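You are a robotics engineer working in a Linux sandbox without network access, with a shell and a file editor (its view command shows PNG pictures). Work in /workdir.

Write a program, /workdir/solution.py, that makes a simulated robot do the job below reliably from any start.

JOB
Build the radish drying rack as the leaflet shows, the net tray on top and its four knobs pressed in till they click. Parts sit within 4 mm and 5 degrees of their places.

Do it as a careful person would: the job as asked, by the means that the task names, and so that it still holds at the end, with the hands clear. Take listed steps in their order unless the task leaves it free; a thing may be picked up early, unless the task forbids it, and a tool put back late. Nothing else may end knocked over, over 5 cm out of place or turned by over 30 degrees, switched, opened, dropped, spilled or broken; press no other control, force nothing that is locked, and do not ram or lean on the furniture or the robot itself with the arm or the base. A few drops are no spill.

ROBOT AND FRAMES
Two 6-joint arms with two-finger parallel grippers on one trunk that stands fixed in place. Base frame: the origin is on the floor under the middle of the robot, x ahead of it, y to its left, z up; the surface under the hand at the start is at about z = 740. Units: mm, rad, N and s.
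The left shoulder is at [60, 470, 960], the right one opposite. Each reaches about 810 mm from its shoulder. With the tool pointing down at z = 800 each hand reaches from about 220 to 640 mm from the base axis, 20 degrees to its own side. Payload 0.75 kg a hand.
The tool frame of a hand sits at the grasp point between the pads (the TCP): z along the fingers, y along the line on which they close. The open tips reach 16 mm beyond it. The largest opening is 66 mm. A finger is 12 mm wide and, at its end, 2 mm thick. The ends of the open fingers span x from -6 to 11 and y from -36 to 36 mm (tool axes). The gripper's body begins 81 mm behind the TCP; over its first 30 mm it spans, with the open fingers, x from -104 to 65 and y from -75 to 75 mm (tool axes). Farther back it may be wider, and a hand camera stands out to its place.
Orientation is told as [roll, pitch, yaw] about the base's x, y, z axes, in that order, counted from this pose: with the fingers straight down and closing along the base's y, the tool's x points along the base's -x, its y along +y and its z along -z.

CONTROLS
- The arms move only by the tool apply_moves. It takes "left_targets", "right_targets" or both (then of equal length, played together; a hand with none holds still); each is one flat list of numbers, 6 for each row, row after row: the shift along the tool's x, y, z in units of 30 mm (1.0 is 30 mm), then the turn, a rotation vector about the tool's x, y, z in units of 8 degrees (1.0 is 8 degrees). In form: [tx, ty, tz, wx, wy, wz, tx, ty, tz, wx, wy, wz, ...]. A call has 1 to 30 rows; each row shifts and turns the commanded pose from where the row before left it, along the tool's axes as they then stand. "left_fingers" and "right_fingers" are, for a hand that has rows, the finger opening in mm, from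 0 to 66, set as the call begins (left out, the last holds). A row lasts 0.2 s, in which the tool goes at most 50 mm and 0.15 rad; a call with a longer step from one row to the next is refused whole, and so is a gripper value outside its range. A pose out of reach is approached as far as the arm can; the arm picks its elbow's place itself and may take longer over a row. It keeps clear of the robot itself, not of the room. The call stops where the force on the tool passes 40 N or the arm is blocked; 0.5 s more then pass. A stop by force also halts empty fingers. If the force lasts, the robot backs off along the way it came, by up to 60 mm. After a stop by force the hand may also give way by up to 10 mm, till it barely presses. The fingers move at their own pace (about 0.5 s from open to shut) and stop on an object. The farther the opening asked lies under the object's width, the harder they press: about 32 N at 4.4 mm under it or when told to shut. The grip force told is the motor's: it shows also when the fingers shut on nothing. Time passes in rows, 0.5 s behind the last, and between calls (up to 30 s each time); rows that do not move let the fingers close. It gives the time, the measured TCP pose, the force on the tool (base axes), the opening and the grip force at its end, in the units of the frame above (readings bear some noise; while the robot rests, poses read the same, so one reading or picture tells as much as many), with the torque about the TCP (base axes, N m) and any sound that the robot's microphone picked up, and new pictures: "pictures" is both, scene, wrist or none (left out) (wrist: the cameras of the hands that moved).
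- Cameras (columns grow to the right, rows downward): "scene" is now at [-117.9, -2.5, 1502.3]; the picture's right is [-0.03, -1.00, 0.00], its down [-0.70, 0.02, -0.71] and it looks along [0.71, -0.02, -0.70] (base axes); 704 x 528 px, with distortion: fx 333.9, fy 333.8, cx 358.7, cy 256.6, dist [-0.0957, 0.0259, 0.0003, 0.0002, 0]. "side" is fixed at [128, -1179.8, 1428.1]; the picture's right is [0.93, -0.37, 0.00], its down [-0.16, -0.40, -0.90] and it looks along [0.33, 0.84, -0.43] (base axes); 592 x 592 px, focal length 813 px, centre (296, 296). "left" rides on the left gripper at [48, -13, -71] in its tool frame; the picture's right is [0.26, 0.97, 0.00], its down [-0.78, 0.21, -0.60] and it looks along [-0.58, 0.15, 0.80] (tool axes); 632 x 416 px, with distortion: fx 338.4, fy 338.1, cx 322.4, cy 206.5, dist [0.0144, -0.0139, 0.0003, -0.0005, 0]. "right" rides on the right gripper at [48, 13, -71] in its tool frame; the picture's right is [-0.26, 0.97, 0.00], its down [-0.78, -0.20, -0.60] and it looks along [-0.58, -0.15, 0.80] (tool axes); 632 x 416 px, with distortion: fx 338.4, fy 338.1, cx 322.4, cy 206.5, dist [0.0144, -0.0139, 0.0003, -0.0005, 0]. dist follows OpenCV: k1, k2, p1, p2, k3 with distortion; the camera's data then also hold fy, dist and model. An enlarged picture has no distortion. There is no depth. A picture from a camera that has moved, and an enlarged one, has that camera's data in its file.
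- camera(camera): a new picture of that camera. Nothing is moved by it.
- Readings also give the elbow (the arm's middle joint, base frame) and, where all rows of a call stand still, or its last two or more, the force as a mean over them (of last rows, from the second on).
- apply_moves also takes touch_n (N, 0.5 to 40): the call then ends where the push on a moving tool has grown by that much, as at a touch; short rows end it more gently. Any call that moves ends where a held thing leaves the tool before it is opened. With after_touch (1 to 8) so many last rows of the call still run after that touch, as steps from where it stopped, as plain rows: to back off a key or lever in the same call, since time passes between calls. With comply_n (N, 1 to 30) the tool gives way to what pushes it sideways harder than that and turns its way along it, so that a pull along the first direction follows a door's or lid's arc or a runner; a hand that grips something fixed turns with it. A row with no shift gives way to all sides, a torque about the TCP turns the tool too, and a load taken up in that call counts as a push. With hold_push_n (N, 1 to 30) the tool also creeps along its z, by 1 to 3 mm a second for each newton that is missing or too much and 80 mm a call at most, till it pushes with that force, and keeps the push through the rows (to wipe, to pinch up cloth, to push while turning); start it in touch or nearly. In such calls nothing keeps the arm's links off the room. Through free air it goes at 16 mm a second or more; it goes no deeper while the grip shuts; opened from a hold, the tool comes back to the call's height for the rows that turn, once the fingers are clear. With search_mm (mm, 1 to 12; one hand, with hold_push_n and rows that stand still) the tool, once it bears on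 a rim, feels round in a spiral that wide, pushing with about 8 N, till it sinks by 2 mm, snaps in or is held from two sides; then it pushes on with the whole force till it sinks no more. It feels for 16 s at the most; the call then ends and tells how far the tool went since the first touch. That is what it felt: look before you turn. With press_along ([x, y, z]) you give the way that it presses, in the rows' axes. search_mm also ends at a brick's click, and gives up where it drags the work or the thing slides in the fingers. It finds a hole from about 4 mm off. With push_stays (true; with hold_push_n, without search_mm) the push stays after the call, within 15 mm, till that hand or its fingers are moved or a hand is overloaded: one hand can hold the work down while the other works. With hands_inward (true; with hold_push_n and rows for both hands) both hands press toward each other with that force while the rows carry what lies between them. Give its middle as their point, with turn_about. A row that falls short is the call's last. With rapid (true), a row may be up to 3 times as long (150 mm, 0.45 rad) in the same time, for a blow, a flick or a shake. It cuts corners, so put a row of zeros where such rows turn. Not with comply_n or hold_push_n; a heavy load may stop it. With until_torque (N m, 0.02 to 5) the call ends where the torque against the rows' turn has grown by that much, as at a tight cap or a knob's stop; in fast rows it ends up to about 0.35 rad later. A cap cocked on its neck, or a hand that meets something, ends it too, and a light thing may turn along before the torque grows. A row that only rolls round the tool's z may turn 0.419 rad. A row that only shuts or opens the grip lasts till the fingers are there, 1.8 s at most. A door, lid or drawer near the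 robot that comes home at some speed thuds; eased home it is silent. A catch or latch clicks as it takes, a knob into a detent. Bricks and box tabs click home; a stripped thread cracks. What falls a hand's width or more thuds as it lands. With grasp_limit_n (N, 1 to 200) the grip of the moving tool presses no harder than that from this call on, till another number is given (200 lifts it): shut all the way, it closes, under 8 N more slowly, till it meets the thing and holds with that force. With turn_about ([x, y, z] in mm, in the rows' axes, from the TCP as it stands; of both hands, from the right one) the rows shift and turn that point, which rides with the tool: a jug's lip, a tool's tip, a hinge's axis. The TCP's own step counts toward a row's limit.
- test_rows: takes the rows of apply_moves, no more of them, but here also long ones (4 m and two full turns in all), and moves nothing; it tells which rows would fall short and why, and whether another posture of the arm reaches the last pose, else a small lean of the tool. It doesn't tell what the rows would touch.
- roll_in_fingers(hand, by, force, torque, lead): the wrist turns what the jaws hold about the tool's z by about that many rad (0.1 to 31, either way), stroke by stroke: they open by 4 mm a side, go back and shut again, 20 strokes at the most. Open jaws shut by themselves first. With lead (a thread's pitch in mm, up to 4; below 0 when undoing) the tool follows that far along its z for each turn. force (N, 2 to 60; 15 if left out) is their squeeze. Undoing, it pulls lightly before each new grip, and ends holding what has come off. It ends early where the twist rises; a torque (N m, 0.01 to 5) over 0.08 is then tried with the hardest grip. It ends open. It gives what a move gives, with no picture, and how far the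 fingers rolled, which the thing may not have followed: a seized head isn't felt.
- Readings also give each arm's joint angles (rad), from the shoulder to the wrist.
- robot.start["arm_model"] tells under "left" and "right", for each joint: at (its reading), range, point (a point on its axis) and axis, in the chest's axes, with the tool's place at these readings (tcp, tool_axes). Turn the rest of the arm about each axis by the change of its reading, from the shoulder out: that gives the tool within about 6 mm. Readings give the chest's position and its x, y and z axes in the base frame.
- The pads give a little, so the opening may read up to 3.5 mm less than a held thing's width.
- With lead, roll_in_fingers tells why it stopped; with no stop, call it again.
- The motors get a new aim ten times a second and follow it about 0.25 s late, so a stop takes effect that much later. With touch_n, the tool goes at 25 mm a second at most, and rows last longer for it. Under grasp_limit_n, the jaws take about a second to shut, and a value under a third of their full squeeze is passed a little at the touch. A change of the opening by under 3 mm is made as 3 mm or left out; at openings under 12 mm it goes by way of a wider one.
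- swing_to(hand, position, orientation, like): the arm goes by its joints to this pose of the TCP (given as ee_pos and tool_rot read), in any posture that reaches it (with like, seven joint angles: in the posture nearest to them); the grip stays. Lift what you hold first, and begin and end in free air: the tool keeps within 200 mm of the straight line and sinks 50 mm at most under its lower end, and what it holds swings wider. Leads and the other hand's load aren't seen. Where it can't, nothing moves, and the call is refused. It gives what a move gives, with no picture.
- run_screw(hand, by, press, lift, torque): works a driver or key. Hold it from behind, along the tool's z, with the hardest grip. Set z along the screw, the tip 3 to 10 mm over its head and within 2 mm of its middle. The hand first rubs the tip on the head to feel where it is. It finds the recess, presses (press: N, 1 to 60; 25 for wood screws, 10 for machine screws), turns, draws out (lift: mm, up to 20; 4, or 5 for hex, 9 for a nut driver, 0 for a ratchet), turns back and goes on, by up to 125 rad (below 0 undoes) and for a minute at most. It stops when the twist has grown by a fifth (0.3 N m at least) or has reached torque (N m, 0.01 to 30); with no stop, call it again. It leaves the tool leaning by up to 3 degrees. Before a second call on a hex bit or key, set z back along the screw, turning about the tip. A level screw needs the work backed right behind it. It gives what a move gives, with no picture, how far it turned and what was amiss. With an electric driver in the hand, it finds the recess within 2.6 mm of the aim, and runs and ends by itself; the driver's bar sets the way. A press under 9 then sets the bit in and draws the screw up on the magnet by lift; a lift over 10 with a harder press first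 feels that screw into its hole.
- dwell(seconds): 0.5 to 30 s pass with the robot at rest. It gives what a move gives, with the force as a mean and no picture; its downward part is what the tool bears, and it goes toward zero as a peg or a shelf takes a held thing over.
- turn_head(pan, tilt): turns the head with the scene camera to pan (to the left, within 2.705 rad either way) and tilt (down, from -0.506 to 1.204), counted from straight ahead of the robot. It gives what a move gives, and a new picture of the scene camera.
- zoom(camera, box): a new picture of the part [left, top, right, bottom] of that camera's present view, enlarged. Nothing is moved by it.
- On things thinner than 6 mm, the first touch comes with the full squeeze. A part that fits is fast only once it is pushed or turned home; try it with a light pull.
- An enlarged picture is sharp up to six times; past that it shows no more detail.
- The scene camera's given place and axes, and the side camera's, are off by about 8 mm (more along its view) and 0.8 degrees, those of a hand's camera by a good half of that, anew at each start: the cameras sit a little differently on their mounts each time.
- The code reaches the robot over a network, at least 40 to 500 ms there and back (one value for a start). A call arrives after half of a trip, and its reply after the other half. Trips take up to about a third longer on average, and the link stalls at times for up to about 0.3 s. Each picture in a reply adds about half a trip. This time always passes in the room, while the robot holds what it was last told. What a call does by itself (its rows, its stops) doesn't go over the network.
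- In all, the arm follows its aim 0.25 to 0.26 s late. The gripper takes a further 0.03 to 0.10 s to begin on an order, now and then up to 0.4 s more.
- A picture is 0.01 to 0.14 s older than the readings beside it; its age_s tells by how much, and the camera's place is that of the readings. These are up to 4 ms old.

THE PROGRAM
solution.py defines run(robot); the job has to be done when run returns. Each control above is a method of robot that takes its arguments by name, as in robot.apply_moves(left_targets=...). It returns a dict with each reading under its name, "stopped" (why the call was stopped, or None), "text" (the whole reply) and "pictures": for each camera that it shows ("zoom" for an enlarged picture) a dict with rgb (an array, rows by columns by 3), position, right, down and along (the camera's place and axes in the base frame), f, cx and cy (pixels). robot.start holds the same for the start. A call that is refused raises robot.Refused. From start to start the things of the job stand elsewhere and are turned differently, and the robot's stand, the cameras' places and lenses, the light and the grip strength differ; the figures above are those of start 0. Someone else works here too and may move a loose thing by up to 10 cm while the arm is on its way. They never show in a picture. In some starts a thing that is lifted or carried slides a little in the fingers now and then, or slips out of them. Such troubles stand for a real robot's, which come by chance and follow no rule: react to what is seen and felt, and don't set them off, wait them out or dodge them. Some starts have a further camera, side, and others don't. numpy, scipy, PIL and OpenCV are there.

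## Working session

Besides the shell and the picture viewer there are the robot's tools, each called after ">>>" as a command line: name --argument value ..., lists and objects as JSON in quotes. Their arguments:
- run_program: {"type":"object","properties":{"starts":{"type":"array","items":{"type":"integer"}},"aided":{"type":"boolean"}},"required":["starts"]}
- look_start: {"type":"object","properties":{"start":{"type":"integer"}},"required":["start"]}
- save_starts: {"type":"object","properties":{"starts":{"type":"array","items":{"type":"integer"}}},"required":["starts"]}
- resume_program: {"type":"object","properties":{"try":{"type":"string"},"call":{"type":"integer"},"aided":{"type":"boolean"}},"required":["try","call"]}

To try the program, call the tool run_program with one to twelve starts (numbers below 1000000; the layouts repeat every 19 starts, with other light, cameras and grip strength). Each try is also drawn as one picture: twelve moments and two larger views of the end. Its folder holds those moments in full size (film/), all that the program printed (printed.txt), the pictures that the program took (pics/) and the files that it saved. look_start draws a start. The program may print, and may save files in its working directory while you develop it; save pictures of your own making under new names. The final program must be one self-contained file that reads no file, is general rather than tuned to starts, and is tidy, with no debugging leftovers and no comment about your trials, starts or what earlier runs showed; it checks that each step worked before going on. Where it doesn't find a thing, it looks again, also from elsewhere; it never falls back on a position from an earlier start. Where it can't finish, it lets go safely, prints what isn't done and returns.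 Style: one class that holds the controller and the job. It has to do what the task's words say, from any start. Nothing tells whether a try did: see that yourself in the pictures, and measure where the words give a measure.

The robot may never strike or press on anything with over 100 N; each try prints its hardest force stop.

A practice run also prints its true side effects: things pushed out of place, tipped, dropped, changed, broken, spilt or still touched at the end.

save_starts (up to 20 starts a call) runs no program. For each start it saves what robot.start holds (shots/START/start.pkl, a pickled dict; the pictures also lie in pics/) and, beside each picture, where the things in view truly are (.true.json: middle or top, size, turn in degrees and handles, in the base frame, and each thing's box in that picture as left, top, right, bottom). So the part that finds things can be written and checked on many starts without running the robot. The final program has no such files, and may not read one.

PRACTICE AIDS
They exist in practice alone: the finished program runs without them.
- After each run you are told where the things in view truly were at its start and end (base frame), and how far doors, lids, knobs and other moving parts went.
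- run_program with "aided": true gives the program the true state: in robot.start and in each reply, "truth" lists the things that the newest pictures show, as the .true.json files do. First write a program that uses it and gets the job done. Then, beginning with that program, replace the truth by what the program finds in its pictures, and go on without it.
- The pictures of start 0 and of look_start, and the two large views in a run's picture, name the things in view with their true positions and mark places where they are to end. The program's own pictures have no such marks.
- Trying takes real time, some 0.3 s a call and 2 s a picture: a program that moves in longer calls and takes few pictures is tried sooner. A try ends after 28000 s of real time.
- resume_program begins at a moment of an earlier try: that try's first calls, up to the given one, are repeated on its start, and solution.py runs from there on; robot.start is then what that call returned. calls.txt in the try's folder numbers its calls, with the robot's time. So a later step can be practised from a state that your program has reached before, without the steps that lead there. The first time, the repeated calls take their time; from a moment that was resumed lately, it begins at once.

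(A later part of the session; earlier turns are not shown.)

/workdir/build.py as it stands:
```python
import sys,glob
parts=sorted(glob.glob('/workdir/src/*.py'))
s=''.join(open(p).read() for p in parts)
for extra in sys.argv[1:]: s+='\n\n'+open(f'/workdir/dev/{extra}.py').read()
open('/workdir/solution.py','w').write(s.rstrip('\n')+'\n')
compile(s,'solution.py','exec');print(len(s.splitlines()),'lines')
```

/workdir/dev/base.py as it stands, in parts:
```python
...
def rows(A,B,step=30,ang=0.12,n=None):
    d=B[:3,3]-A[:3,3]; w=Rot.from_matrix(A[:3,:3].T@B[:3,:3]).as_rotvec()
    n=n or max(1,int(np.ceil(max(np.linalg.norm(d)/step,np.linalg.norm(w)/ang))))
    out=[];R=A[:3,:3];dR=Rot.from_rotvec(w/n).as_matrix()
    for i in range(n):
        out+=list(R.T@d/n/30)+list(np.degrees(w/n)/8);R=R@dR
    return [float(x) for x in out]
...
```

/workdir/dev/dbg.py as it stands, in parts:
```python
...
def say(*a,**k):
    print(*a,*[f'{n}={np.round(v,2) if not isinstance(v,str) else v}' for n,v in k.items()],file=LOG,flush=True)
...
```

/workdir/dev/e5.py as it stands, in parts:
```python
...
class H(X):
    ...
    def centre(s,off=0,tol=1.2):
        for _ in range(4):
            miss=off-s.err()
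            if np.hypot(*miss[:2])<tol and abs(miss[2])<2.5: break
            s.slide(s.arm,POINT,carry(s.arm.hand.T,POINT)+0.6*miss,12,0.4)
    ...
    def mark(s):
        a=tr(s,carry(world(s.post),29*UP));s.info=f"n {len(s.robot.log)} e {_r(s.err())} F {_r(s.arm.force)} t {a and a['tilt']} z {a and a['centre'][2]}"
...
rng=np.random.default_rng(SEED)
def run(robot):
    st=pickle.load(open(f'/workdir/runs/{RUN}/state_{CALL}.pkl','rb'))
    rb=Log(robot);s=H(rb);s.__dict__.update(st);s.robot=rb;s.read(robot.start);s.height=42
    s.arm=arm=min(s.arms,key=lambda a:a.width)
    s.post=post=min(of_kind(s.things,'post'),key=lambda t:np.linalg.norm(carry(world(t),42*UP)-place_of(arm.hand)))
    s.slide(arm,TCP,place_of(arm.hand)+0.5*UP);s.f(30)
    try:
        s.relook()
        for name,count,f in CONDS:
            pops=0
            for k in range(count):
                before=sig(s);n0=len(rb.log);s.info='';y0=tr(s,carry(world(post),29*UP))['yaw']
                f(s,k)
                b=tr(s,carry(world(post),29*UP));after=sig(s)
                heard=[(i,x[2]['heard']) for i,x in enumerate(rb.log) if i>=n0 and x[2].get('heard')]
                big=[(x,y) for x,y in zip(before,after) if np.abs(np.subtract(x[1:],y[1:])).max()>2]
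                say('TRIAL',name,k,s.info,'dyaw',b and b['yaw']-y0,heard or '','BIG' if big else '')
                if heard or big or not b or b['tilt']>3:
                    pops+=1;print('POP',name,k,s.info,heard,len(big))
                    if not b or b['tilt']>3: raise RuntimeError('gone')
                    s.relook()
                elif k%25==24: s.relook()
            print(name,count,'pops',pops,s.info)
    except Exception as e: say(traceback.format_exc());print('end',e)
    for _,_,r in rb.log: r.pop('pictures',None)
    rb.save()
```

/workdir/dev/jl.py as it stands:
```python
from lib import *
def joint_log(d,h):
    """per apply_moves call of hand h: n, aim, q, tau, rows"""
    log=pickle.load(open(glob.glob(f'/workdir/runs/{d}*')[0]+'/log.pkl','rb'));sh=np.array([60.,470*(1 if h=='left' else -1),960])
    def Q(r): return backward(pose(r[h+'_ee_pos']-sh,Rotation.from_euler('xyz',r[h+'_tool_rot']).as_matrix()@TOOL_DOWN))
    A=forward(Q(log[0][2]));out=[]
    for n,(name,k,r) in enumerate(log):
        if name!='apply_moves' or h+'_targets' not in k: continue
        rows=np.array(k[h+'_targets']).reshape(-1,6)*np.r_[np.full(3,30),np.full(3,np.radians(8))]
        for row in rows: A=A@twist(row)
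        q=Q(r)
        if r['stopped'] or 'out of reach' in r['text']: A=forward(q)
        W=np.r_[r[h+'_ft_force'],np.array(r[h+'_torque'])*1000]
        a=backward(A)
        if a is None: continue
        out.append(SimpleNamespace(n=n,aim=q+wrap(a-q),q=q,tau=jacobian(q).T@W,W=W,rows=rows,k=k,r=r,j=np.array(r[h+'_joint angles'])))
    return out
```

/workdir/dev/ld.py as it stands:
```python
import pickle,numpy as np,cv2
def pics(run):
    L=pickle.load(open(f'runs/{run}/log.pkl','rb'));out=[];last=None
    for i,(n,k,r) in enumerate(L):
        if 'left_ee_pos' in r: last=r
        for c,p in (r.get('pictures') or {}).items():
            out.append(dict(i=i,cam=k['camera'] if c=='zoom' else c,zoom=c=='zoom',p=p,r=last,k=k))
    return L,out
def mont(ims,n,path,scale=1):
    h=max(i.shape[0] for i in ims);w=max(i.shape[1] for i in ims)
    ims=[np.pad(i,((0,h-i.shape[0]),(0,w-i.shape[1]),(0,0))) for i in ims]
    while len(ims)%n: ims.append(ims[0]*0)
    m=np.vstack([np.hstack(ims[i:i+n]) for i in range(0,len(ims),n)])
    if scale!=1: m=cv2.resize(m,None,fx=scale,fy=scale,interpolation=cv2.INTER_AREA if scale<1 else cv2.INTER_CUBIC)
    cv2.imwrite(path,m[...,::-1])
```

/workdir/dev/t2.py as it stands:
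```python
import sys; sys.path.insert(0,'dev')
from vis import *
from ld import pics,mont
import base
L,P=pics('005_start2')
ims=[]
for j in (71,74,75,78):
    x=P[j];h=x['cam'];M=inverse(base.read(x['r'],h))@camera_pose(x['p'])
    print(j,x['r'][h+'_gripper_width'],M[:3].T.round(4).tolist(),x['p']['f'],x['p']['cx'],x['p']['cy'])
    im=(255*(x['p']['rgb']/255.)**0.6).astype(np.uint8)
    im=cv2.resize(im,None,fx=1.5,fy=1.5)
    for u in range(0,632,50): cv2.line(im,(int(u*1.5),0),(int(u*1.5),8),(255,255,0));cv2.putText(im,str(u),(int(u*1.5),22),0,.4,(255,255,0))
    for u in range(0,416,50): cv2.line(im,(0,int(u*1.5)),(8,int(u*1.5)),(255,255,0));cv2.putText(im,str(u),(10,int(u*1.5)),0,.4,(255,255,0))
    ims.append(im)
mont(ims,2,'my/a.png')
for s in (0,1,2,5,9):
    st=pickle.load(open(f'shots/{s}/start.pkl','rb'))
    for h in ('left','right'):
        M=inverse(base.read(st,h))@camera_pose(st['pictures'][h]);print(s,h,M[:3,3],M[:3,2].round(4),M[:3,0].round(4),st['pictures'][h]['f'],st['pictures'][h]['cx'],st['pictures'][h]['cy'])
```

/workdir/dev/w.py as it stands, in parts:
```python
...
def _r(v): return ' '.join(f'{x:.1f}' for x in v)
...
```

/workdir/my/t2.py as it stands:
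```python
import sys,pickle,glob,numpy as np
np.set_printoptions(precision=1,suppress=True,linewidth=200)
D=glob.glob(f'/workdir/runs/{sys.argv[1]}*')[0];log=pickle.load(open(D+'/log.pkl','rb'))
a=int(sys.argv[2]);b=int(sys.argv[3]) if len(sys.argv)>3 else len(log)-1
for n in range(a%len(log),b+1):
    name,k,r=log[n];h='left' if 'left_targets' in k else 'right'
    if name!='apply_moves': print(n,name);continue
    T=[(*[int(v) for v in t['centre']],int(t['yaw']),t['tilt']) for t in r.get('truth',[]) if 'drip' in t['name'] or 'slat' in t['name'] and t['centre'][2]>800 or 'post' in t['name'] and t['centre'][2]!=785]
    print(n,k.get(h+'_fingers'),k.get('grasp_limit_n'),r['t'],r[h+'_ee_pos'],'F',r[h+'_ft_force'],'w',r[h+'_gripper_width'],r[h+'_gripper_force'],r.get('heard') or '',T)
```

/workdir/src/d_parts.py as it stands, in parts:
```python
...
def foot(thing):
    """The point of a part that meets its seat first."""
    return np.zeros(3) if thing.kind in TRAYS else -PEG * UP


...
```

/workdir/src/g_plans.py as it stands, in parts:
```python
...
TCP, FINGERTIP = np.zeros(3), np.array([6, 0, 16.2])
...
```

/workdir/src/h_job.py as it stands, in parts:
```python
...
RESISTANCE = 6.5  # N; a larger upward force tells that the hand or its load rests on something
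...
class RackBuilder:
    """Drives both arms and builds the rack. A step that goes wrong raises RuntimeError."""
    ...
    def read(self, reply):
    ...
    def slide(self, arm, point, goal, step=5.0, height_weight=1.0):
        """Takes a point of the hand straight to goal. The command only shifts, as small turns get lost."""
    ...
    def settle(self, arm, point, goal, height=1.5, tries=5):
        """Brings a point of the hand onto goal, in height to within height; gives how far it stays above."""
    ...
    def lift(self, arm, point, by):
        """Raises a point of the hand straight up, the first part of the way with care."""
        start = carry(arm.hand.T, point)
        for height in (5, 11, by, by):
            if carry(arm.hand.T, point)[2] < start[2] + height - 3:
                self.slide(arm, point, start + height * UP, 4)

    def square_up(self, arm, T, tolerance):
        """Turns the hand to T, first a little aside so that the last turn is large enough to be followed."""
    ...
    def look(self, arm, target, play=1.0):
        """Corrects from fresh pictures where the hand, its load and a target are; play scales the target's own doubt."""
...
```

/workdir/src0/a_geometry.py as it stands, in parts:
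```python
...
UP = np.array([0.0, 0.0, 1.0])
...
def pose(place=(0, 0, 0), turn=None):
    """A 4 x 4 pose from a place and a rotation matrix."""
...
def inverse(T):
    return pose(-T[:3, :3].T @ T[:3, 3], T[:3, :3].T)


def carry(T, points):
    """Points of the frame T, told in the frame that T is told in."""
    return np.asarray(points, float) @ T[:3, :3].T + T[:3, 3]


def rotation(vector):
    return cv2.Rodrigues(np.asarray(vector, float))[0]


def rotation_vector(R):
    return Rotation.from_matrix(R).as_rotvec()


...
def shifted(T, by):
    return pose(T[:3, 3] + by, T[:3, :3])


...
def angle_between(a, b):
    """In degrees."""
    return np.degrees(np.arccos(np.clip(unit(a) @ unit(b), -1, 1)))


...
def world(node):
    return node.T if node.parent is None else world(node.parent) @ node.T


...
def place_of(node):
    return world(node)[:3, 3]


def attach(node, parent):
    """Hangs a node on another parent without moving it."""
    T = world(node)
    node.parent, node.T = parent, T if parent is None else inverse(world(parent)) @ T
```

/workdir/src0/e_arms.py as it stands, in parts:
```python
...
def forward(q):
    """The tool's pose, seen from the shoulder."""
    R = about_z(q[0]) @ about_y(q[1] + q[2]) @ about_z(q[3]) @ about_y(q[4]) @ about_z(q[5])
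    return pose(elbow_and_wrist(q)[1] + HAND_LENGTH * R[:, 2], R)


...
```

View /workdir/my/a.png

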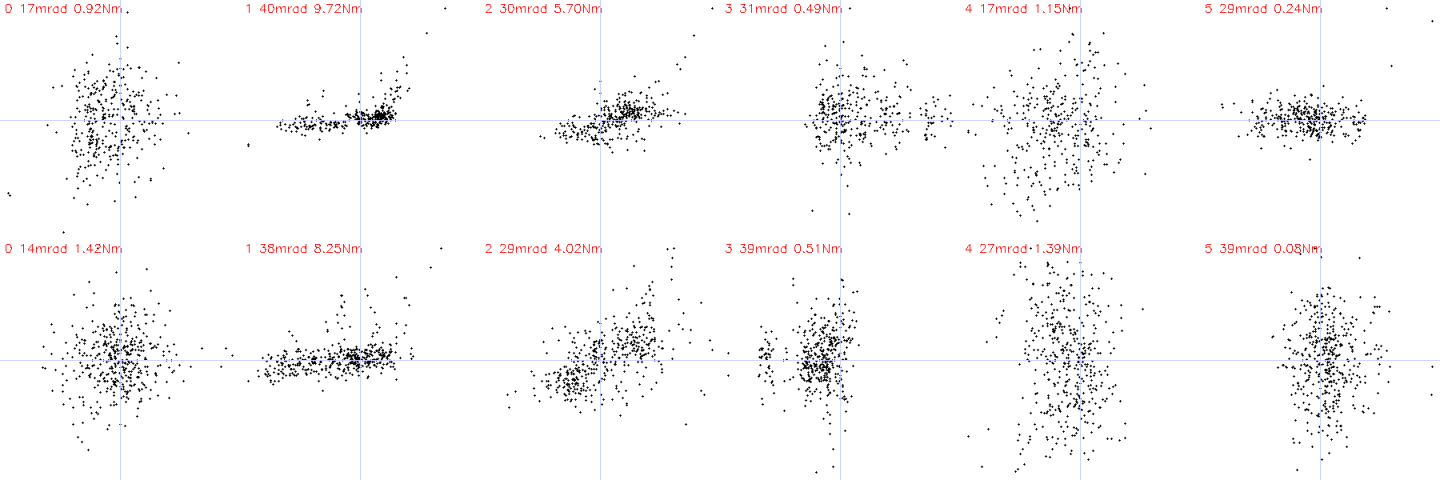

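```bash
cd /workdir/dev && python - <<'EOF'
from jl import *
np.set_printoptions(precision=1,suppress=True,linewidth=200)
L=joint_log('044_start84','left')
for l in L[14:100]:
    A,B=forward(l.aim),forward(l.q)
    print(l.n,len(l.rows),'turn',f'{np.linalg.norm(l.rows[:,3:],axis=1).min()*1000:.1f}-{np.linalg.norm(l.rows[:,3:],axis=1).max()*1000:.1f}','g' if 'left_fingers' in l.k else '','dp',A[:3,3]-B[:3,3],'dr',rotation_vector(A[:3,:3]@B[:3,:3].T)*1000,'e',((l.aim-l.q)*1000).round().astype(int),'tau',(-l.tau/100).round().astype(int))
EOF
```

```text
24 30 turn 22.5-93.6 g dp [0.  2.6 6.8] dr [  7.1 -17.   -1.8] e [  3 -19   5   7  -3   2] tau [ 2  2 11  2  7  0]
25 19 turn 0.0-93.6 g dp [0.5 2.1 7.1] dr [ 10.9 -19.6   3.4] e [  1 -20   4   7  -7  -2] tau [-1  1  4  0  3  0]
26 1 turn 0.0-0.0  dp [0.5 2.1 7. ] dr [ 10.9 -19.6   3.4] e [  1 -20   4   7  -7  -2] tau [-1 -6  1 -1  4  0]
27 24 turn 0.0-121.9  dp [-2.5 -0.5  4.5] dr [22.6 -0.9  6.7] e [ -9 -17   2  18   1 -16] tau [3 2 9 2 6 0]
49 30 turn 15.9-40.9 g dp [-4.   2.4 -6.2] dr [ 6.8 11.1 -1.6] e [-2  9 12 -5 -9  4] tau [0 5 5 0 1 0]
50 3 turn 0.0-15.6 g dp [-5.   1.1 -5.5] dr [3.7 7.2 2.7] e [ -6   6  14  -5 -13  -5] tau [-4  0  1 -2  0  0]
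51 1 turn 0.0-0.0  dp [-4.8  1.  -5.4] dr [3.7 7.2 2.7] e [ -6   7  13  -5 -13  -5] tau [1 7 7 0 1 0]
52 2 turn 30.0-48.3  dp [-3.5  2.5 -4.9] dr [ 8.9  9.  -0.5] e [-2  8  9 -2 -4  0] tau [2 3 4 0 1 0]
53 2 turn 0.0-0.0  dp [-4.   2.7 -5.5] dr [ 9.6 11.9  2.4] e [-2 10  8 -4 -4 -1] tau [-4  3  3 -1  0  0]
54 3 turn 0.0-0.0  dp [-3.6  2.  -5.2] dr [ 7.5 11.4  2.4] e [-2 11  5 -6 -3  1] tau [-2  2  1 -1  0  0]
55 1 turn 0.0-0.0  dp [-4.2  2.2 -5.4] dr [ 7.5 11.4  2.4] e [-3 10  8 -6 -5  0] tau [ 1  7  2  0 -1  0]
56 2 turn 0.0-0.0 g dp [-3.3  1.6 -4.7] dr [4.5 8.  2.6] e [-2  9  7 -6 -7  0] tau [ 2 18  7  1 -2  0]
57 2 turn 0.0-0.0  dp [-0.  -2.6  2.3] dr [-6.6 -3.6  4. ] e [-3 -5 -2 -3 -1 -5] tau [ 3 -4 -4  1  0  0]
58 2 turn 0.0-0.0  dp [-2.3 -0.4  3.9] dr [-4.7 -0.   0.9] e [ -4 -14   8  -5   3  -1] tau [ 1 -2  5  0  4  0]
59 3 turn 0.0-0.0  dp [-3.1 -1.3  4.4] dr [-7.1 -1.5  0.9] e [ -6 -16   9  -5   1  -3] tau [-4 -4  6 -1  5  0]
60 1 turn 0.0-0.0  dp [-3.1 -1.3  4.3] dr [-7.1 -1.5  0.9] e [ -6 -16   9  -5   1  -3] tau [ 2 -4  5  2  5  0]
61 30 turn 3.5-52.0  dp [ 0.1  3.1 -0.3] dr [14.6 -0.8 -2.2] e [ 1  0  0 16 -5 -6] tau [-2  1 -2 -1 -2  0]
62 13 turn 0.0-51.9  dp [-3.   2.8 -0.4] dr [13.8  9.2  0.6] e [  2  -1   4  24  -4 -16] tau [ 0  1 -3 -1 -2  0]
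63 1 turn 0.0-0.0  dp [-2.8  3.  -0.3] dr [13.8  9.2  0.6] e [  2  -1   3  24  -3 -16] tau [1 1 1 0 0 0]
64 1 turn 0.0-0.0  dp [1.  8.2 5.7] dr [24.3 -2.4  0.5] e [  6  -9 -12  26   4 -13] tau [-2 -4 -7  0 -2  0]
65 1 turn 0.0-0.0  dp [-0.3  8.2  5.1] dr [25.1  0.6  0.5] e [  7  -9  -9  29   3 -15] tau [ -4  -6 -10  -1  -4   0]
66 2 turn 2.2-26.1  dp [-2.6  3.   1. ] dr [15.   9.1 -4.1] e [  1  -4   2  25   0 -13] tau [-1  3  6  0  2  0]
67 2 turn 0.0-0.0  dp [-3.2  3.1 -0. ] dr [12.9 12.  -4.1] e [  2  -1   1  26   2 -13] tau [2 3 5 1 2 0]
68 1 turn 0.0-0.0  dp [-4.5  4.5 -0.9] dr [12.9 12.  -4.1] e [ 7  1  3 26 -1 -8] tau [ 2  5  2  1 -1  0]
69 1 turn 0.0-0.0  dp [-5.3  5.4 -0.6] dr [12.9 11.  -2.1] e [10 -1  4 25 -2 -6] tau [-1  6  5  0  0  0]
70 1 turn 0.0-0.0  dp [-4.3  5.2  1.1] dr [13.   9.  -2.1] e [ 9 -4  2 24  2 -7] tau [1 5 5 1 1 0]
71 1 turn 0.0-0.0  dp [-2.9  4.   1.2] dr [13.   9.  -2.1] e [  4  -3   0  24   3 -11] tau [0 4 5 0 1 0]
72 1 turn 0.0-0.0  dp [1.  5.8 2.7] dr [16.1  6.1 -4.1] e [  2   0 -15  25  10 -13] tau [-1  1 -9  0 -6  1]
73 1 turn 0.0-0.0  dp [1.1 5.9 2.3] dr [18.3  1.2 -4.2] e [  3  -1 -11  23   2 -11] tau [-3  0 -7 -1 -5  0]
74 1 turn 0.0-0.0  dp [0.4 6.3 1.6] dr [18.3  1.2 -4.2] e [ 4  0 -9 24 -1 -9] tau [-2 -2 -8 -1 -5  0]
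75 1 turn 0.0-0.0  dp [-0.1  6.7  5.6] dr [18.3  1.2 -4.2] e [  6 -10  -9  24   9  -8] tau [ 1 -3 -2  0  0  0]
76 1 turn 0.0-0.0  dp [0.3 7.1 8.2] dr [21.5 -2.7 -3.2] e [  6 -18  -7  24  10  -9] tau [ 0 -5  2  0  4  0]
77 1 turn 0.0-0.0  dp [-2.9  4.   1. ] dr [13.   8.  -4.1] e [ 5 -3  1 24  1 -9] tau [ 0  2  3 -1  0 -1]
78 1 turn 0.0-0.0  dp [-2.8  3.8  0.2] dr [13.   8.  -4.1] e [  4  -1   1  24  -1 -10] tau [-1  9  6  0  1  0]
79 1 turn 0.0-0.0  dp [-0.9  6.1  1.7] dr [15.1  6.1 -4.1] e [ 6  0 -9 25  5 -9] tau [  0  -4 -12   0  -5   0]
80 1 turn 0.0-0.0  dp [-0.5  6.1  0.2] dr [16.3  2.1 -4.2] e [ 6  2 -7 22 -3 -7] tau [ 2  8 -6  1 -7  0]
81 1 turn 0.0-0.0  dp [-0.4  5.3  4.5] dr [16.3  2.1 -4.2] e [ 4 -9 -5 23  7 -9] tau [1 6 2 0 0 0]
82 1 turn 0.0-0.0  dp [-3.8  3.   3.1] dr [15.1  6.1 -4.1] e [  4 -13   9  24  -1 -11] tau [-1 25 22  0  6  0]
83 2 turn 0.0-0.0 g dp [-3.1  4.7  3.6] dr [20.3  3.3 -4.2] e [  5 -13   7  28  -3 -12] tau [0 3 6 0 3 0]
84 5 turn 0.0-0.0  dp [ 0.9  8.2 11.7] dr [ 37.  -14.1  -0.6] e [  4 -29  -2  29  -2 -15] tau [ 1 -6 -4  0  0  0]
85 1 turn 0.0-0.0  dp [ 0.5  7.8 11. ] dr [ 36.9 -12.1  -0.5] e [  4 -28   0  30  -3 -16] tau [ 2 -5  2  1  3  0]
86 30 turn 1.9-47.9 g dp [ 0.2 -1.1 -3.1] dr [ 4.9 -1.   5.6] e [ -4   7  -1   5  -5 -11] tau [ 0 -1 -9  0 -6  0]
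87 8 turn 0.0-37.6 g dp [-3.8  1.1 -5.9] dr [ 6.8  5.  -2. ] e [ -4   4  15   2 -11  -3] tau [-1  5  2  0  0  0]
88 1 turn 0.0-0.0  dp [-3.6  1.  -5.6] dr [ 6.8  5.  -2. ] e [ -4   5  13   2 -10  -3] tau [ 1  0 -3  0 -3  0]
89 2 turn 30.0-46.5  dp [-3.8  0.8 -6.5] dr [ 4.5  6.6 -4.6] e [ -4   7  13  -2 -12   2] tau [3 6 4 1 0 0]
90 3 turn 0.0-0.0  dp [-4.4  1.7 -5.6] dr [ 4.5  6.6 -4.6] e [ -3   3  17  -2 -12   3] tau [2 3 3 1 1 0]
91 3 turn 0.0-0.0  dp [-3.4  2.8 -6.1] dr [5.6 8.2 1.3] e [  0   6  14  -2 -10   1] tau [ 2 12  9  0  2  0]
92 1 turn 0.0-0.0  dp [-2.7  2.7 -6. ] dr [4.5 6.6 0.4] e [  1   6  13  -2 -11   2] tau [ 3  4  0  0 -1  0]
93 1 turn 0.0-0.0  dp [-2.1  1.9 -4. ] dr [2.8 4.1 0.5] e [ 0  3 10 -1 -9  1] tau [-2 -1 -5 -1 -3  0]
94 1 turn 0.0-0.0  dp [-1.6 -0.3 -2.4] dr [0.6 0.8 0.7] e [-3  3  5 -1 -7 -3] tau [-5 -2 -9 -2 -5  0]
95 2 turn 0.0-0.0 g dp [-1.8 -0.5 -2.4] dr [-1.9  2.5 -0.3] e [-2  2  5 -4 -7  1] tau [ 4  4 -7  3 -6  1]
96 28 turn 34.8-47.8  dp [-2.3 -2.2 -2. ] dr [  2.3  -3.7 -40.8] e [-9  2  3  5 -6 29] tau [ -9 -12 -16  -1  -6   2]
97 1 turn 0.0-0.0  dp [-5.8 -5.6 -3.9] dr [  0.2  -0.7 -35.7] e [-17   5   7   1 -12  19] tau [-6 20 -1  1 -8  1]
98 1 turn 0.0-0.0  dp [-5.8 -5.7  1.7] dr [ -3.7  -3.9 -33.6] e [-17  -9  11  -1  -7  17] tau [-6 -2  1  2  2  2]
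99 2 turn 0.0-0.0 g dp [-1.7 -1.2  1.7] dr [-1.7 -5.8 -7.7] e [-5 -8  9  2 -6  1] tau [-5 -4  0 -2  2  0]
100 5 turn 0.0-0.0  dp [ 1.7 -3.8 10.5] dr [-11.3 -25.   -3.2] e [ -7 -23   1   7  -5  -7] tau [-1 -2  3  0  3  0]
101 25 turn 0.0-36.1  dp [-3.3 -0.9  5.8] dr [19.8 -2.6  3.7] e [ -7 -20   0  15   6 -11] tau [ 2 -2  6  2  6  1]
106 18 turn 0.0-71.6 g dp [-3.4 -0.1 -4.8] dr [ 7.4  3.7 -2.4] e [ -7   6  11  13 -10 -14] tau [0 7 5 0 1 0]
107 1 turn 0.0-0.0  dp [-3.3 -0.2 -4.6] dr [ 7.4  3.7 -2.4] e [ -7   6  10  13  -9 -14] tau [-6  3  3 -1  0  0]
108 3 turn 0.0-0.0  dp [ 2.1  0.  -1.8] dr [ 3.7 -7.8 -0.7] e [ -1   7  -2  15 -10 -12] tau [ 2  0 -9  1 -5  0]
109 3 turn 0.0-0.0  dp [ 1.9  1.7 -1.8] dr [ 3.7 -7.8 -0.7] e [  3   5   1  14 -12  -7] tau [  0  -4 -12   1  -6   0]
110 1 turn 0.0-0.0  dp [1.3 1.6 2.5] dr [  1.2 -10.3   1.8] e [ 2 -8  4 12 -5 -9] tau [ 1 -3 -1  0  1  0]
111 1 turn 0.0-0.0  dp [0.8 0.3 4.1] dr [ -1.2 -11.8   1.2] e [ -1 -12   5  10  -4 -10] tau [-1 -3  1  0  1  0]
112 1 turn 0.0-0.0  dp [-1.9  3.  -1. ] dr [ 4.4 -4.9  2.3] e [  2  -5  15  16 -12 -14] tau [2 5 5 1 1 0]
113 2 turn 0.0-0.0 g dp [-1.8  3.  -0.6] dr [ 4.9 -3.   4.3] e [  2  -5  13  16  -8 -15] tau [-2 12  9 -1  2 -1]
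114 2 turn 0.0-0.0  dp [ 3.3 -2.3  8.9] dr [ -5.5 -22.1   0.6] e [ -4 -19  -2  12  -1 -14] tau [-2 -8 -2  0  1  0]
115 2 turn 0.0-0.0  dp [ 2.5 -2.4  8. ] dr [ -4.2 -20.3   0.9] e [ -6 -17  -1  14  -1 -17] tau [ 2 -6  0  0  2  0]
116 4 turn 0.0-0.0  dp [ 2.5 -2.1  8.3] dr [ -6.  -19.9   0.4] e [ -4 -18  -2   8   0 -10] tau [ 0 -8 -2  0  1  0]
117 1 turn 0.0-0.0  dp [ 2.  -1.9  7.6] dr [ -4.2 -20.3   0.9] e [ -5 -18   1  13  -3 -15] tau [ 1 -7 -6  0 -1  0]
118 16 turn 0.0-59.5  dp [-3.9 -0.  -5.5] dr [ 4.4  1.  -3.6] e [ -5   1  18   5 -16  -4] tau [1 6 6 1 2 0]
119 1 turn 0.0-0.0  dp [-3.5  0.1 -4.8] dr [ 3.5 -0.7 -3.6] e [ -5   0  18   5 -17  -3] tau [ 4  7  2  1 -1  0]
120 1 turn 0.0-0.0  dp [-2.8  2.2 -3.7] dr [ 3.  -1.6 -2.6] e [  0  -4  21   3 -17   1] tau [-4 -1 -2 -1 -1  0]
121 1 turn 0.0-0.0  dp [-1.9  2.  -1.7] dr [ 1.8  0.1 -3.1] e [ 1 -4 14  0 -9  5] tau [-1  5  6  0  2  0]
122 2 turn 2.6-11.3  dp [-1.4  1.8 -1.9] dr [-0.7  3.8  3. ] e [ 2 -2 10 -4 -5  2] tau [1 4 6 0 2 0]
123 2 turn 0.0-0.0  dp [-2.3  1.5 -5.3] dr [3.7 8.2 4.6] e [ 0  5  9  0 -6 -4] tau [4 5 4 1 1 0]
124 1 turn 0.0-0.0  dp [-2.2  2.5 -5.6] dr [ 4.6 10.   3.6] e [ 2  6  9 -2 -4  0] tau [1 5 7 1 3 0]
125 1 turn 0.0-0.0  dp [-2.1  2.4 -5.3] dr [ 4.6 10.   3.6] e [ 2  6  8 -1 -3 -1] tau [-2  7  6  0  2  0]
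126 1 turn 0.0-0.0  dp [-2.   3.  -5.8] dr [ 4.6 10.   3.6] e [ 3  6  9 -2 -4  1] tau [2 3 2 0 0 0]
127 1 turn 0.0-0.0  dp [-1.8  2.7 -6. ] dr [ 5.1 10.9  3.5] e [ 3  8  7 -2 -3  1] tau [ 4 10  8  1  2  0]
128 1 turn 0.0-0.0  dp [-1.5  2.5 -6. ] dr [ 4.6 10.   4.6] e [ 3  9  6 -1 -3 -1] tau [2 7 4 0 0 0]
129 1 turn 0.0-0.0  dp [-1.7  1.7 -5.8] dr [3.7 8.2 3.6] e [ 1  8  6 -1 -5 -2] tau [ 2 14  4  0 -2  0]
130 1 turn 0.0-0.0  dp [-2.1  1.5 -7.1] dr [ 4.6 10.   3.6] e [ 1 11  6 -1 -6 -2] tau [ 1 22  6  0 -3  0]
131 1 turn 0.0-0.0  dp [-1.8  2.1 -8.3] dr [ 5.5 11.8  3.5] e [ 2 14  5 -2 -5  0] tau [ 1 28  7  0 -4  0]
132 1 turn 0.0-0.0  dp [-1.8  2.2 -7.9] dr [ 5.5 11.8  3.5] e [ 2 13  5 -2 -5  0] tau [-1 35 10 -1 -4  0]
133 2 turn 0.0-0.0 g dp [-1.5  1.6 -3.5] dr [ 6.6  3.4 -2. ] e [ 0  4  6  5 -3 -1] tau [4 2 1 1 0 0]
134 5 turn 0.0-0.0  dp [-0.6  1.3  8.2] dr [ -1.6 -10.4   3.7] e [ -1 -21   8   7   4  -8] tau [ 7  3 14  2  9  0]
```

```bash
cd /workdir && cat > dev/cfg5.py <<'EOF'
SEED,RUN,CALL=1,'044_start83',471
B=RackBuilder
def cyc(h,lean=0,gate=0.45):
    def f(s,k):
        arm,post=s.arm,s.post;seat,goal=post.parent,post.T
        s.centre(0,0.8);s.f(0);attach(post,arm.hand);arm.held=post
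        ft=carry(post.T,foot(post));B.lift(s,arm,ft,17)
        a=rng.random()*6.283;g=goal@pose(-6*UP)@pose(turn=rotation(np.radians(lean)*np.array([np.cos(a),np.sin(a),0])))@pose(6*UP)
        target=lambda z:shifted(world(seat)@g,z*UP)
        sink=lambda z,*l:B.settle(s,arm,carry(post.T,foot(post)),carry(target(z),foot(post)),*l)
        for attempt in range(5):
            B.square_up(s,arm,target(20)@inverse(post.T),0.5)
            sink(15);s.look(arm,seat);sink(15)
            if all(sink(z,0.8,3)<2.5 and arm.force[2]<RESISTANCE for z in (9,6,3)): break
            say('no entry');B.lift(s,arm,ft,15)
        for n in range(10):
            P=np.array([(0,0,-6),(0,0,42.)]);miss=carry(world(post),P)-carry(target(h),P)
            if np.hypot(*miss.mean(0)[:2])<gate and (abs(miss[0,2])<0.6 or arm.force[2]>3.5): break
            s.slide(arm,carry(post.T,18*UP),carry(target(h),18*UP),12,0.7)
        est=angle_between(world(post)[:3,2],UP);miss=carry(world(post),P)-carry(world(seat)@goal,P)
        arm.held=None;post.parent,post.T=seat,goal
        s.mark();s.info=f'steps {n} foot {_r(miss[0])} top {_r(miss[1,:2])} est {est:.1f} '+s.info[s.info.index('F'):]+f' n {len(s.robot.log)}'
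        s.f(38,4)
    return f
CONDS=[('h1',70,cyc(1.3)),('h2',40,cyc(2.3)),('h1lean1',40,cyc(1.3,1))]
EOF
python build.py dbg w e5
```

```text
2106 lines
```

>>> resume_program --try "044_start83" --call 471 --aided true

```text
start 83: the program ran to its end; ended at 746 s after 4 calls; force stops 0; side effects: rack post3 on the floor; picture: runs/053_start83/film.png
truly, at the start (base frame, mm): drip tray middle [499.0, 20.0, 756.0], turned -73.0 degrees; slatted tray middle [492.0, 481.0, 756.0], turned -138.0 degrees; net tray middle [548.0, -322.0, 756.0], turned 175.0 degrees; bamboo post middle [428.0, 212.0, 785.0], turned -85.0 degrees; bamboo post middle [436.0, -167.0, 785.0], turned -90.0 degrees; bamboo post middle [476.0, 216.0, 785.0], turned -85.0 degrees; bamboo post middle [484.0, -167.0, 785.0], turned -90.0 degrees; bamboo post middle [523.0, 220.0, 785.0], turned -85.0 degrees; bamboo post middle [532.0, -167.0, 785.0], turned -90.0 degrees; bamboo post middle [571.0, 224.0, 785.0], turned -85.0 degrees; bamboo post middle [580.0, -167.0, 785.0], turned -90.0 degrees; corner knob middle [349.0, 36.0, 752.0], turned -54.0 degrees; corner knob middle [311.0, -253.0, 752.0], turned 125.0 degrees; corner knob middle [342.0, 265.0, 752.0], turned 12.0 degrees; corner knob middle [677.0, -108.0, 752.0], turned -157.0 degrees; peg board middle [460.0, -167.0, 748.0], turned -90.0 degrees
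truly, at the end (base frame, mm): drip tray middle [471.0, 28.0, 756.0], turned -87.0 degrees; slatted tray middle [471.0, 28.0, 846.0], turned 93.0 degrees; net tray middle [548.0, -322.0, 756.0], turned 175.0 degrees; bamboo post middle [533.0, 141.0, 801.0], turned -89.0 degrees; bamboo post middle [408.0, -85.0, 801.0], turned -82.0 degrees; bamboo post middle [397.0, 134.0, 801.0], turned -116.0 degrees; bamboo post middle [-828.0, 1154.0, 10.0], turned -45.0 degrees; bamboo post middle [453.0, 285.0, 750.0], turned -138.0 degrees; bamboo post middle [271.0, -16.0, 749.0], turned 121.0 degrees; bamboo post middle [344.0, 99.0, 750.0], turned 22.0 degrees; bamboo post middle [544.0, -79.0, 801.0], turned -88.0 degrees; corner knob middle [452.0, -537.0, 752.0], turned 90.0 degrees; corner knob middle [311.0, -253.0, 752.0], turned 125.0 degrees; corner knob middle [342.0, 265.0, 752.0], turned 12.0 degrees; corner knob middle [677.0, -108.0, 752.0], turned -157.0 degrees; peg board middle [460.0, -168.0, 748.0], turned -90.0 degrees
end 'NoneType' object is not subscriptable
```

```bash
cd /workdir; grep -E "TRIAL|no entry" runs/053*/dbg.txt | cut -c7-130 | tail -40; python my/t2.py 053 -3 | cut -c1-420
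```

```text
2 30 None 743.6 [409.3, -90.3, 906.3] F [0.3, 0.0, 0.1] w 29.5 0.1 thud, thud, thud, thud [(470, 28, 756, -87, 0), (472, 27, 847, 92, 0), (534, 141, 801, -87, 1), (408, -85, 801, -87, 1), (398, 135, 801, -117, 1), (24, 255, 82, 168, 156), (495, 210, 812, 172, 178), (369, -125, 821, -47, 113), (399, 138, 894, -89, 5), (544, -79, 801, -86, 1)]
3 38 None 744.8 [409.3, -90.3, 906.3] F [0.1, 0.4, 0.2] w 37.7 0.2 thud, thud, thud, thud [(471, 28, 756, -87, 0), (471, 28, 846, 93, 0), (533, 141, 801, -89, 0), (408, -85, 801, -82, 0), (397, 134, 801, -116, 0), (-463, 786, 10, 135, 90), (453, 285, 750, -138, 90), (293, -53, 750, 121, 90), (344, 99, 750, 22, 90), (544, -79, 801, -88, 0)]
4 None None 745.7 [409.3, -90.3, 906.2] F [0.1, 0.0, 0.0] w 37.7 0.1  [(471, 28, 756, -87, 0), (471, 28, 846, 93, 0), (533, 141, 801, -89, 0), (408, -85, 801, -82, 0), (397, 134, 801, -116, 0), (-784, 1109, 10, -45, 90), (453, 285, 750, -138, 90), (270, -15, 749, 121, 90), (344, 99, 750, 22, 90), (544, -79, 801, -88, 0)]
```

```bash
cd /workdir && python - <<'EOF'
s=open('dev/e5.py').read()
s=s.replace("    s.slide(arm,TCP,place_of(arm.hand)+0.5*UP);s.f(30)","    RackBuilder.settle(s,arm,TCP,place_of(arm.hand)+BACK,0.5,8);print(rb.log[-1][2][arm.name+'_ee_pos'],arm.force);s.f(30)")
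open('dev/e5.py','w').write(s)
s=open('dev/cfg5.py').read()
s=s.replace("B=Rack","BACK=np.array([-1.2,-1.2,0.9])\nB=Rack")
open('dev/cfg5.py','w').write(s)
EOF
python build.py dbg w e5
```

```text
2106 lines
```

>>> resume_program --try "044_start83" --call 471 --aided true

```text
start 83: the program ran to its end; ended at 748 s after 8 calls; force stops 0; side effects: none; picture: runs/054_start83/film.png
truly, at the start (base frame, mm): drip tray middle [499.0, 20.0, 756.0], turned -73.0 degrees; slatted tray middle [492.0, 481.0, 756.0], turned -138.0 degrees; net tray middle [548.0, -322.0, 756.0], turned 175.0 degrees; bamboo post middle [428.0, 212.0, 785.0], turned -85.0 degrees; bamboo post middle [436.0, -167.0, 785.0], turned -90.0 degrees; bamboo post middle [476.0, 216.0, 785.0], turned -85.0 degrees; bamboo post middle [484.0, -167.0, 785.0], turned -90.0 degrees; bamboo post middle [523.0, 220.0, 785.0], turned -85.0 degrees; bamboo post middle [532.0, -167.0, 785.0], turned -90.0 degrees; bamboo post middle [571.0, 224.0, 785.0], turned -85.0 degrees; bamboo post middle [580.0, -167.0, 785.0], turned -90.0 degrees; corner knob middle [349.0, 36.0, 752.0], turned -54.0 degrees; corner knob middle [311.0, -253.0, 752.0], turned 125.0 degrees; corner knob middle [342.0, 265.0, 752.0], turned 12.0 degrees; corner knob middle [677.0, -108.0, 752.0], turned -157.0 degrees; peg board middle [460.0, -167.0, 748.0], turned -90.0 degrees
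truly, at the end (base frame, mm): drip tray middle [470.0, 25.0, 756.0], turned -88.0 degrees; slatted tray middle [470.0, 25.0, 846.0], turned 92.0 degrees; net tray middle [548.0, -322.0, 756.0], turned 175.0 degrees; bamboo post middle [535.0, 137.0, 801.0], turned -88.0 degrees; bamboo post middle [405.0, -87.0, 801.0], turned -74.0 degrees; bamboo post middle [399.0, 133.0, 801.0], turned -103.0 degrees; bamboo post middle [541.0, -83.0, 891.0], turned -88.0 degrees; bamboo post middle [535.0, 136.0, 891.0], turned -88.0 degrees; bamboo post middle [405.0, -87.0, 891.0], turned -73.0 degrees; bamboo post middle [399.0, 132.0, 891.0], turned -74.0 degrees; bamboo post middle [541.0, -83.0, 801.0], turned -74.0 degrees; corner knob middle [452.0, -537.0, 752.0], turned 90.0 degrees; corner knob middle [311.0, -253.0, 752.0], turned 125.0 degrees; corner knob middle [342.0, 265.0, 752.0], turned 12.0 degrees; corner knob middle [677.0, -108.0, 752.0], turned -157.0 degrees; peg board middle [460.0, -168.0, 748.0], turned -90.0 degrees
[407.9, -92.1, 907.0] [1.4 2.3 0. ]
end 'NoneType' object is not subscriptable
```

```bash
cd /workdir; grep -E "TRIAL|no entry" runs/054*/dbg.txt | cut -c7-130 | tail -40; python my/t2.py 054 -3 | cut -c1-420
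```

```text
6 30 None 746.1 [407.7, -92.4, 906.8] F [1.1, 0.6, 0.3] w 29.5 0.0  [(470, 25, 756, -88, 0), (470, 25, 846, 92, 0), (535, 137, 801, -88, 0), (405, -87, 801, -74, 0), (399, 133, 801, -103, 0), (541, -83, 891, -88, 0), (535, 136, 891, -88, 0), (405, -87, 891, -73, 0), (399, 132, 891, -74, 0), (541, -83, 801, -74, 0)]
7 38 None 747.3 [407.2, -92.8, 905.6] F [1.2, 2.8, 1.4] w 37.7 0.0  [(470, 25, 756, -88, 0), (470, 25, 846, 92, 0), (535, 137, 801, -88, 0), (405, -87, 801, -74, 0), (399, 133, 801, -103, 0), (541, -83, 891, -88, 0), (535, 136, 891, -88, 0), (405, -87, 891, -73, 0), (399, 132, 891, -74, 0), (541, -83, 801, -74, 0)]
8 None None 748.2 [407.2, -92.9, 905.5] F [1.6, 2.0, 0.6] w 37.7 0.0  [(470, 25, 756, -88, 0), (470, 25, 846, 92, 0), (535, 137, 801, -88, 0), (405, -87, 801, -74, 0), (399, 133, 801, -103, 0), (541, -83, 891, -88, 0), (535, 136, 891, -88, 0), (405, -87, 891, -73, 0), (399, 132, 891, -74, 0), (541, -83, 801, -74, 0)]
```

```bash
cd /workdir && ls && ls runs | tail -15 && cat dev/e5.py && cat dev/cfg5.py && tail -30 runs/054*/dbg.txt
```

```text
all.txt
build.py
dev
my
pics
runs
shots
solution.py
src
src0
start0
044_start83
044_start84
044_start85
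044_start86
044_start87
045_start80
046_start80
047_start80
048_start80
049_start80
050_start80
051_start80
052_start80
053_start83
054_start83
def tr(s,p):
    c=[t for t in s.robot.truth if 'post' in t['name'] and np.linalg.norm(np.array(t['centre'])-p)<12]
    return c[0] if c else None
def sig(s):
    return [(t['name'][:4],*t['centre'],t['tilt']) for t in s.robot.truth if 'tray' in t['name'] or 'post' in t['name']]
POINT=np.array([1.5,0,2.0])
class H(X):
    def nominal(s): return carry(world(s.post),s.height*UP)
    def err(s): return carry(s.arm.hand.T,POINT)-s.nominal()
    def centre(s,off=0,tol=1.2):
        for _ in range(4):
            miss=off-s.err()
            if np.hypot(*miss[:2])<tol and abs(miss[2])<2.5: break
            s.slide(s.arm,POINT,carry(s.arm.hand.T,POINT)+0.6*miss,12,0.4)
    def f(s,w,n=2,**k): s.send(s.arm,[s.arm.aim]*n,opening=w,**k)
    def wait(s,n=3): s.send(s.arm,[s.arm.aim]*n)
    def aim_by(s,d,n=1,**k):
        a=s.arm.aim;s.send(s.arm,[a+np.linalg.inv(jacobian(s.arm.q))[:,:3]@np.array(d,float)*(i+1)/n for i in range(n)],**k)
    def mark(s):
        a=tr(s,carry(world(s.post),29*UP));s.info=f"n {len(s.robot.log)} e {_r(s.err())} F {_r(s.arm.force)} t {a and a['tilt']} z {a and a['centre'][2]}"
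    def relook(s): s.f(38);s.look(s.arm,s.post.parent)
exec(open('/workdir/dev/cfg5.py').read())
rng=np.random.default_rng(SEED)
def run(robot):
    st=pickle.load(open(f'/workdir/runs/{RUN}/state_{CALL}.pkl','rb'))
    rb=Log(robot);s=H(rb);s.__dict__.update(st);s.robot=rb;s.read(robot.start);s.height=42
    s.arm=arm=min(s.arms,key=lambda a:a.width)
    s.post=post=min(of_kind(s.things,'post'),key=lambda t:np.linalg.norm(carry(world(t),42*UP)-place_of(arm.hand)))
    RackBuilder.settle(s,arm,TCP,place_of(arm.hand)+BACK,0.5,8);print(rb.log[-1][2][arm.name+'_ee_pos'],arm.force);s.f(30)
    try:
        s.relook()
        for name,count,f in CONDS:
            pops=0
            for k in range(count):
                before=sig(s);n0=len(rb.log);s.info='';y0=tr(s,carry(world(post),29*UP))['yaw']
                f(s,k)
                b=tr(s,carry(world(post),29*UP));after=sig(s)
                heard=[(i,x[2]['heard']) for i,x in enumerate(rb.log) if i>=n0 and x[2].get('heard')]
                big=[(x,y) for x,y in zip(before,after) if np.abs(np.subtract(x[1:],y[1:])).max()>2]
                say('TRIAL',name,k,s.info,'dyaw',b and b['yaw']-y0,heard or '','BIG' if big else '')
                if heard or big or not b or b['tilt']>3:
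                    pops+=1;print('POP',name,k,s.info,heard,len(big))
                    if not b or b['tilt']>3: raise RuntimeError('gone')
                    s.relook()
                elif k%25==24: s.relook()
            print(name,count,'pops',pops,s.info)
    except Exception as e: say(traceback.format_exc());print('end',e)
    for _,_,r in rb.log: r.pop('pictures',None)
    rb.save()
SEED,RUN,CALL=1,'044_start83',471
BACK=np.array([-1.2,-1.2,0.9])
B=RackBuilder
def cyc(h,lean=0,gate=0.45):
    def f(s,k):
        arm,post=s.arm,s.post;seat,goal=post.parent,post.T
        s.centre(0,0.8);s.f(0);attach(post,arm.hand);arm.held=post
        ft=carry(post.T,foot(post));B.lift(s,arm,ft,17)
        a=rng.random()*6.283;g=goal@pose(-6*UP)@pose(turn=rotation(np.radians(lean)*np.array([np.cos(a),np.sin(a),0])))@pose(6*UP)
        target=lambda z:shifted(world(seat)@g,z*UP)
        sink=lambda z,*l:B.settle(s,arm,carry(post.T,foot(post)),carry(target(z),foot(post)),*l)
        for attempt in range(5):
            B.square_up(s,arm,target(20)@inverse(post.T),0.5)
            sink(15);s.look(arm,seat);sink(15)
            if all(sink(z,0.8,3)<2.5 and arm.force[2]<RESISTANCE for z in (9,6,3)): break
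            say('no entry');B.lift(s,arm,ft,15)
        for n in range(10):
            P=np.array([(0,0,-6),(0,0,42.)]);miss=carry(world(post),P)-carry(target(h),P)
            if np.hypot(*miss.mean(0)[:2])<gate and (abs(miss[0,2])<0.6 or arm.force[2]>3.5): break
            s.slide(arm,carry(post.T,18*UP),carry(target(h),18*UP),12,0.7)
        est=angle_between(world(post)[:3,2],UP);miss=carry(world(post),P)-carry(world(seat)@goal,P)
        arm.held=None;post.parent,post.T=seat,goal
        s.mark();s.info=f'steps {n} foot {_r(miss[0])} top {_r(miss[1,:2])} est {est:.1f} '+s.info[s.info.index('F'):]+f' n {len(s.robot.log)}'
        s.f(38,4)
    return f
CONDS=[('h1',70,cyc(1.3)),('h2',40,cyc(2.3)),('h1lean1',40,cyc(1.3,1))]
[8 748s]   look r slatted tray rel -1.0 -1.2 -0.2 moved -1.2 -1.4 -0.1 a=0.91/270 all=0.85/551 
Traceback (most recent call last):
  File "solution.py", line 2092, in run
    before=sig(s);n0=len(rb.log);s.info='';y0=tr(s,carry(world(post),29*UP))['yaw']
                                              ~~~~~~~~~~~~~~~~~~~~~~~~~~~~~~^^^^^^^
TypeError: 'NoneType' object is not subscriptable
```

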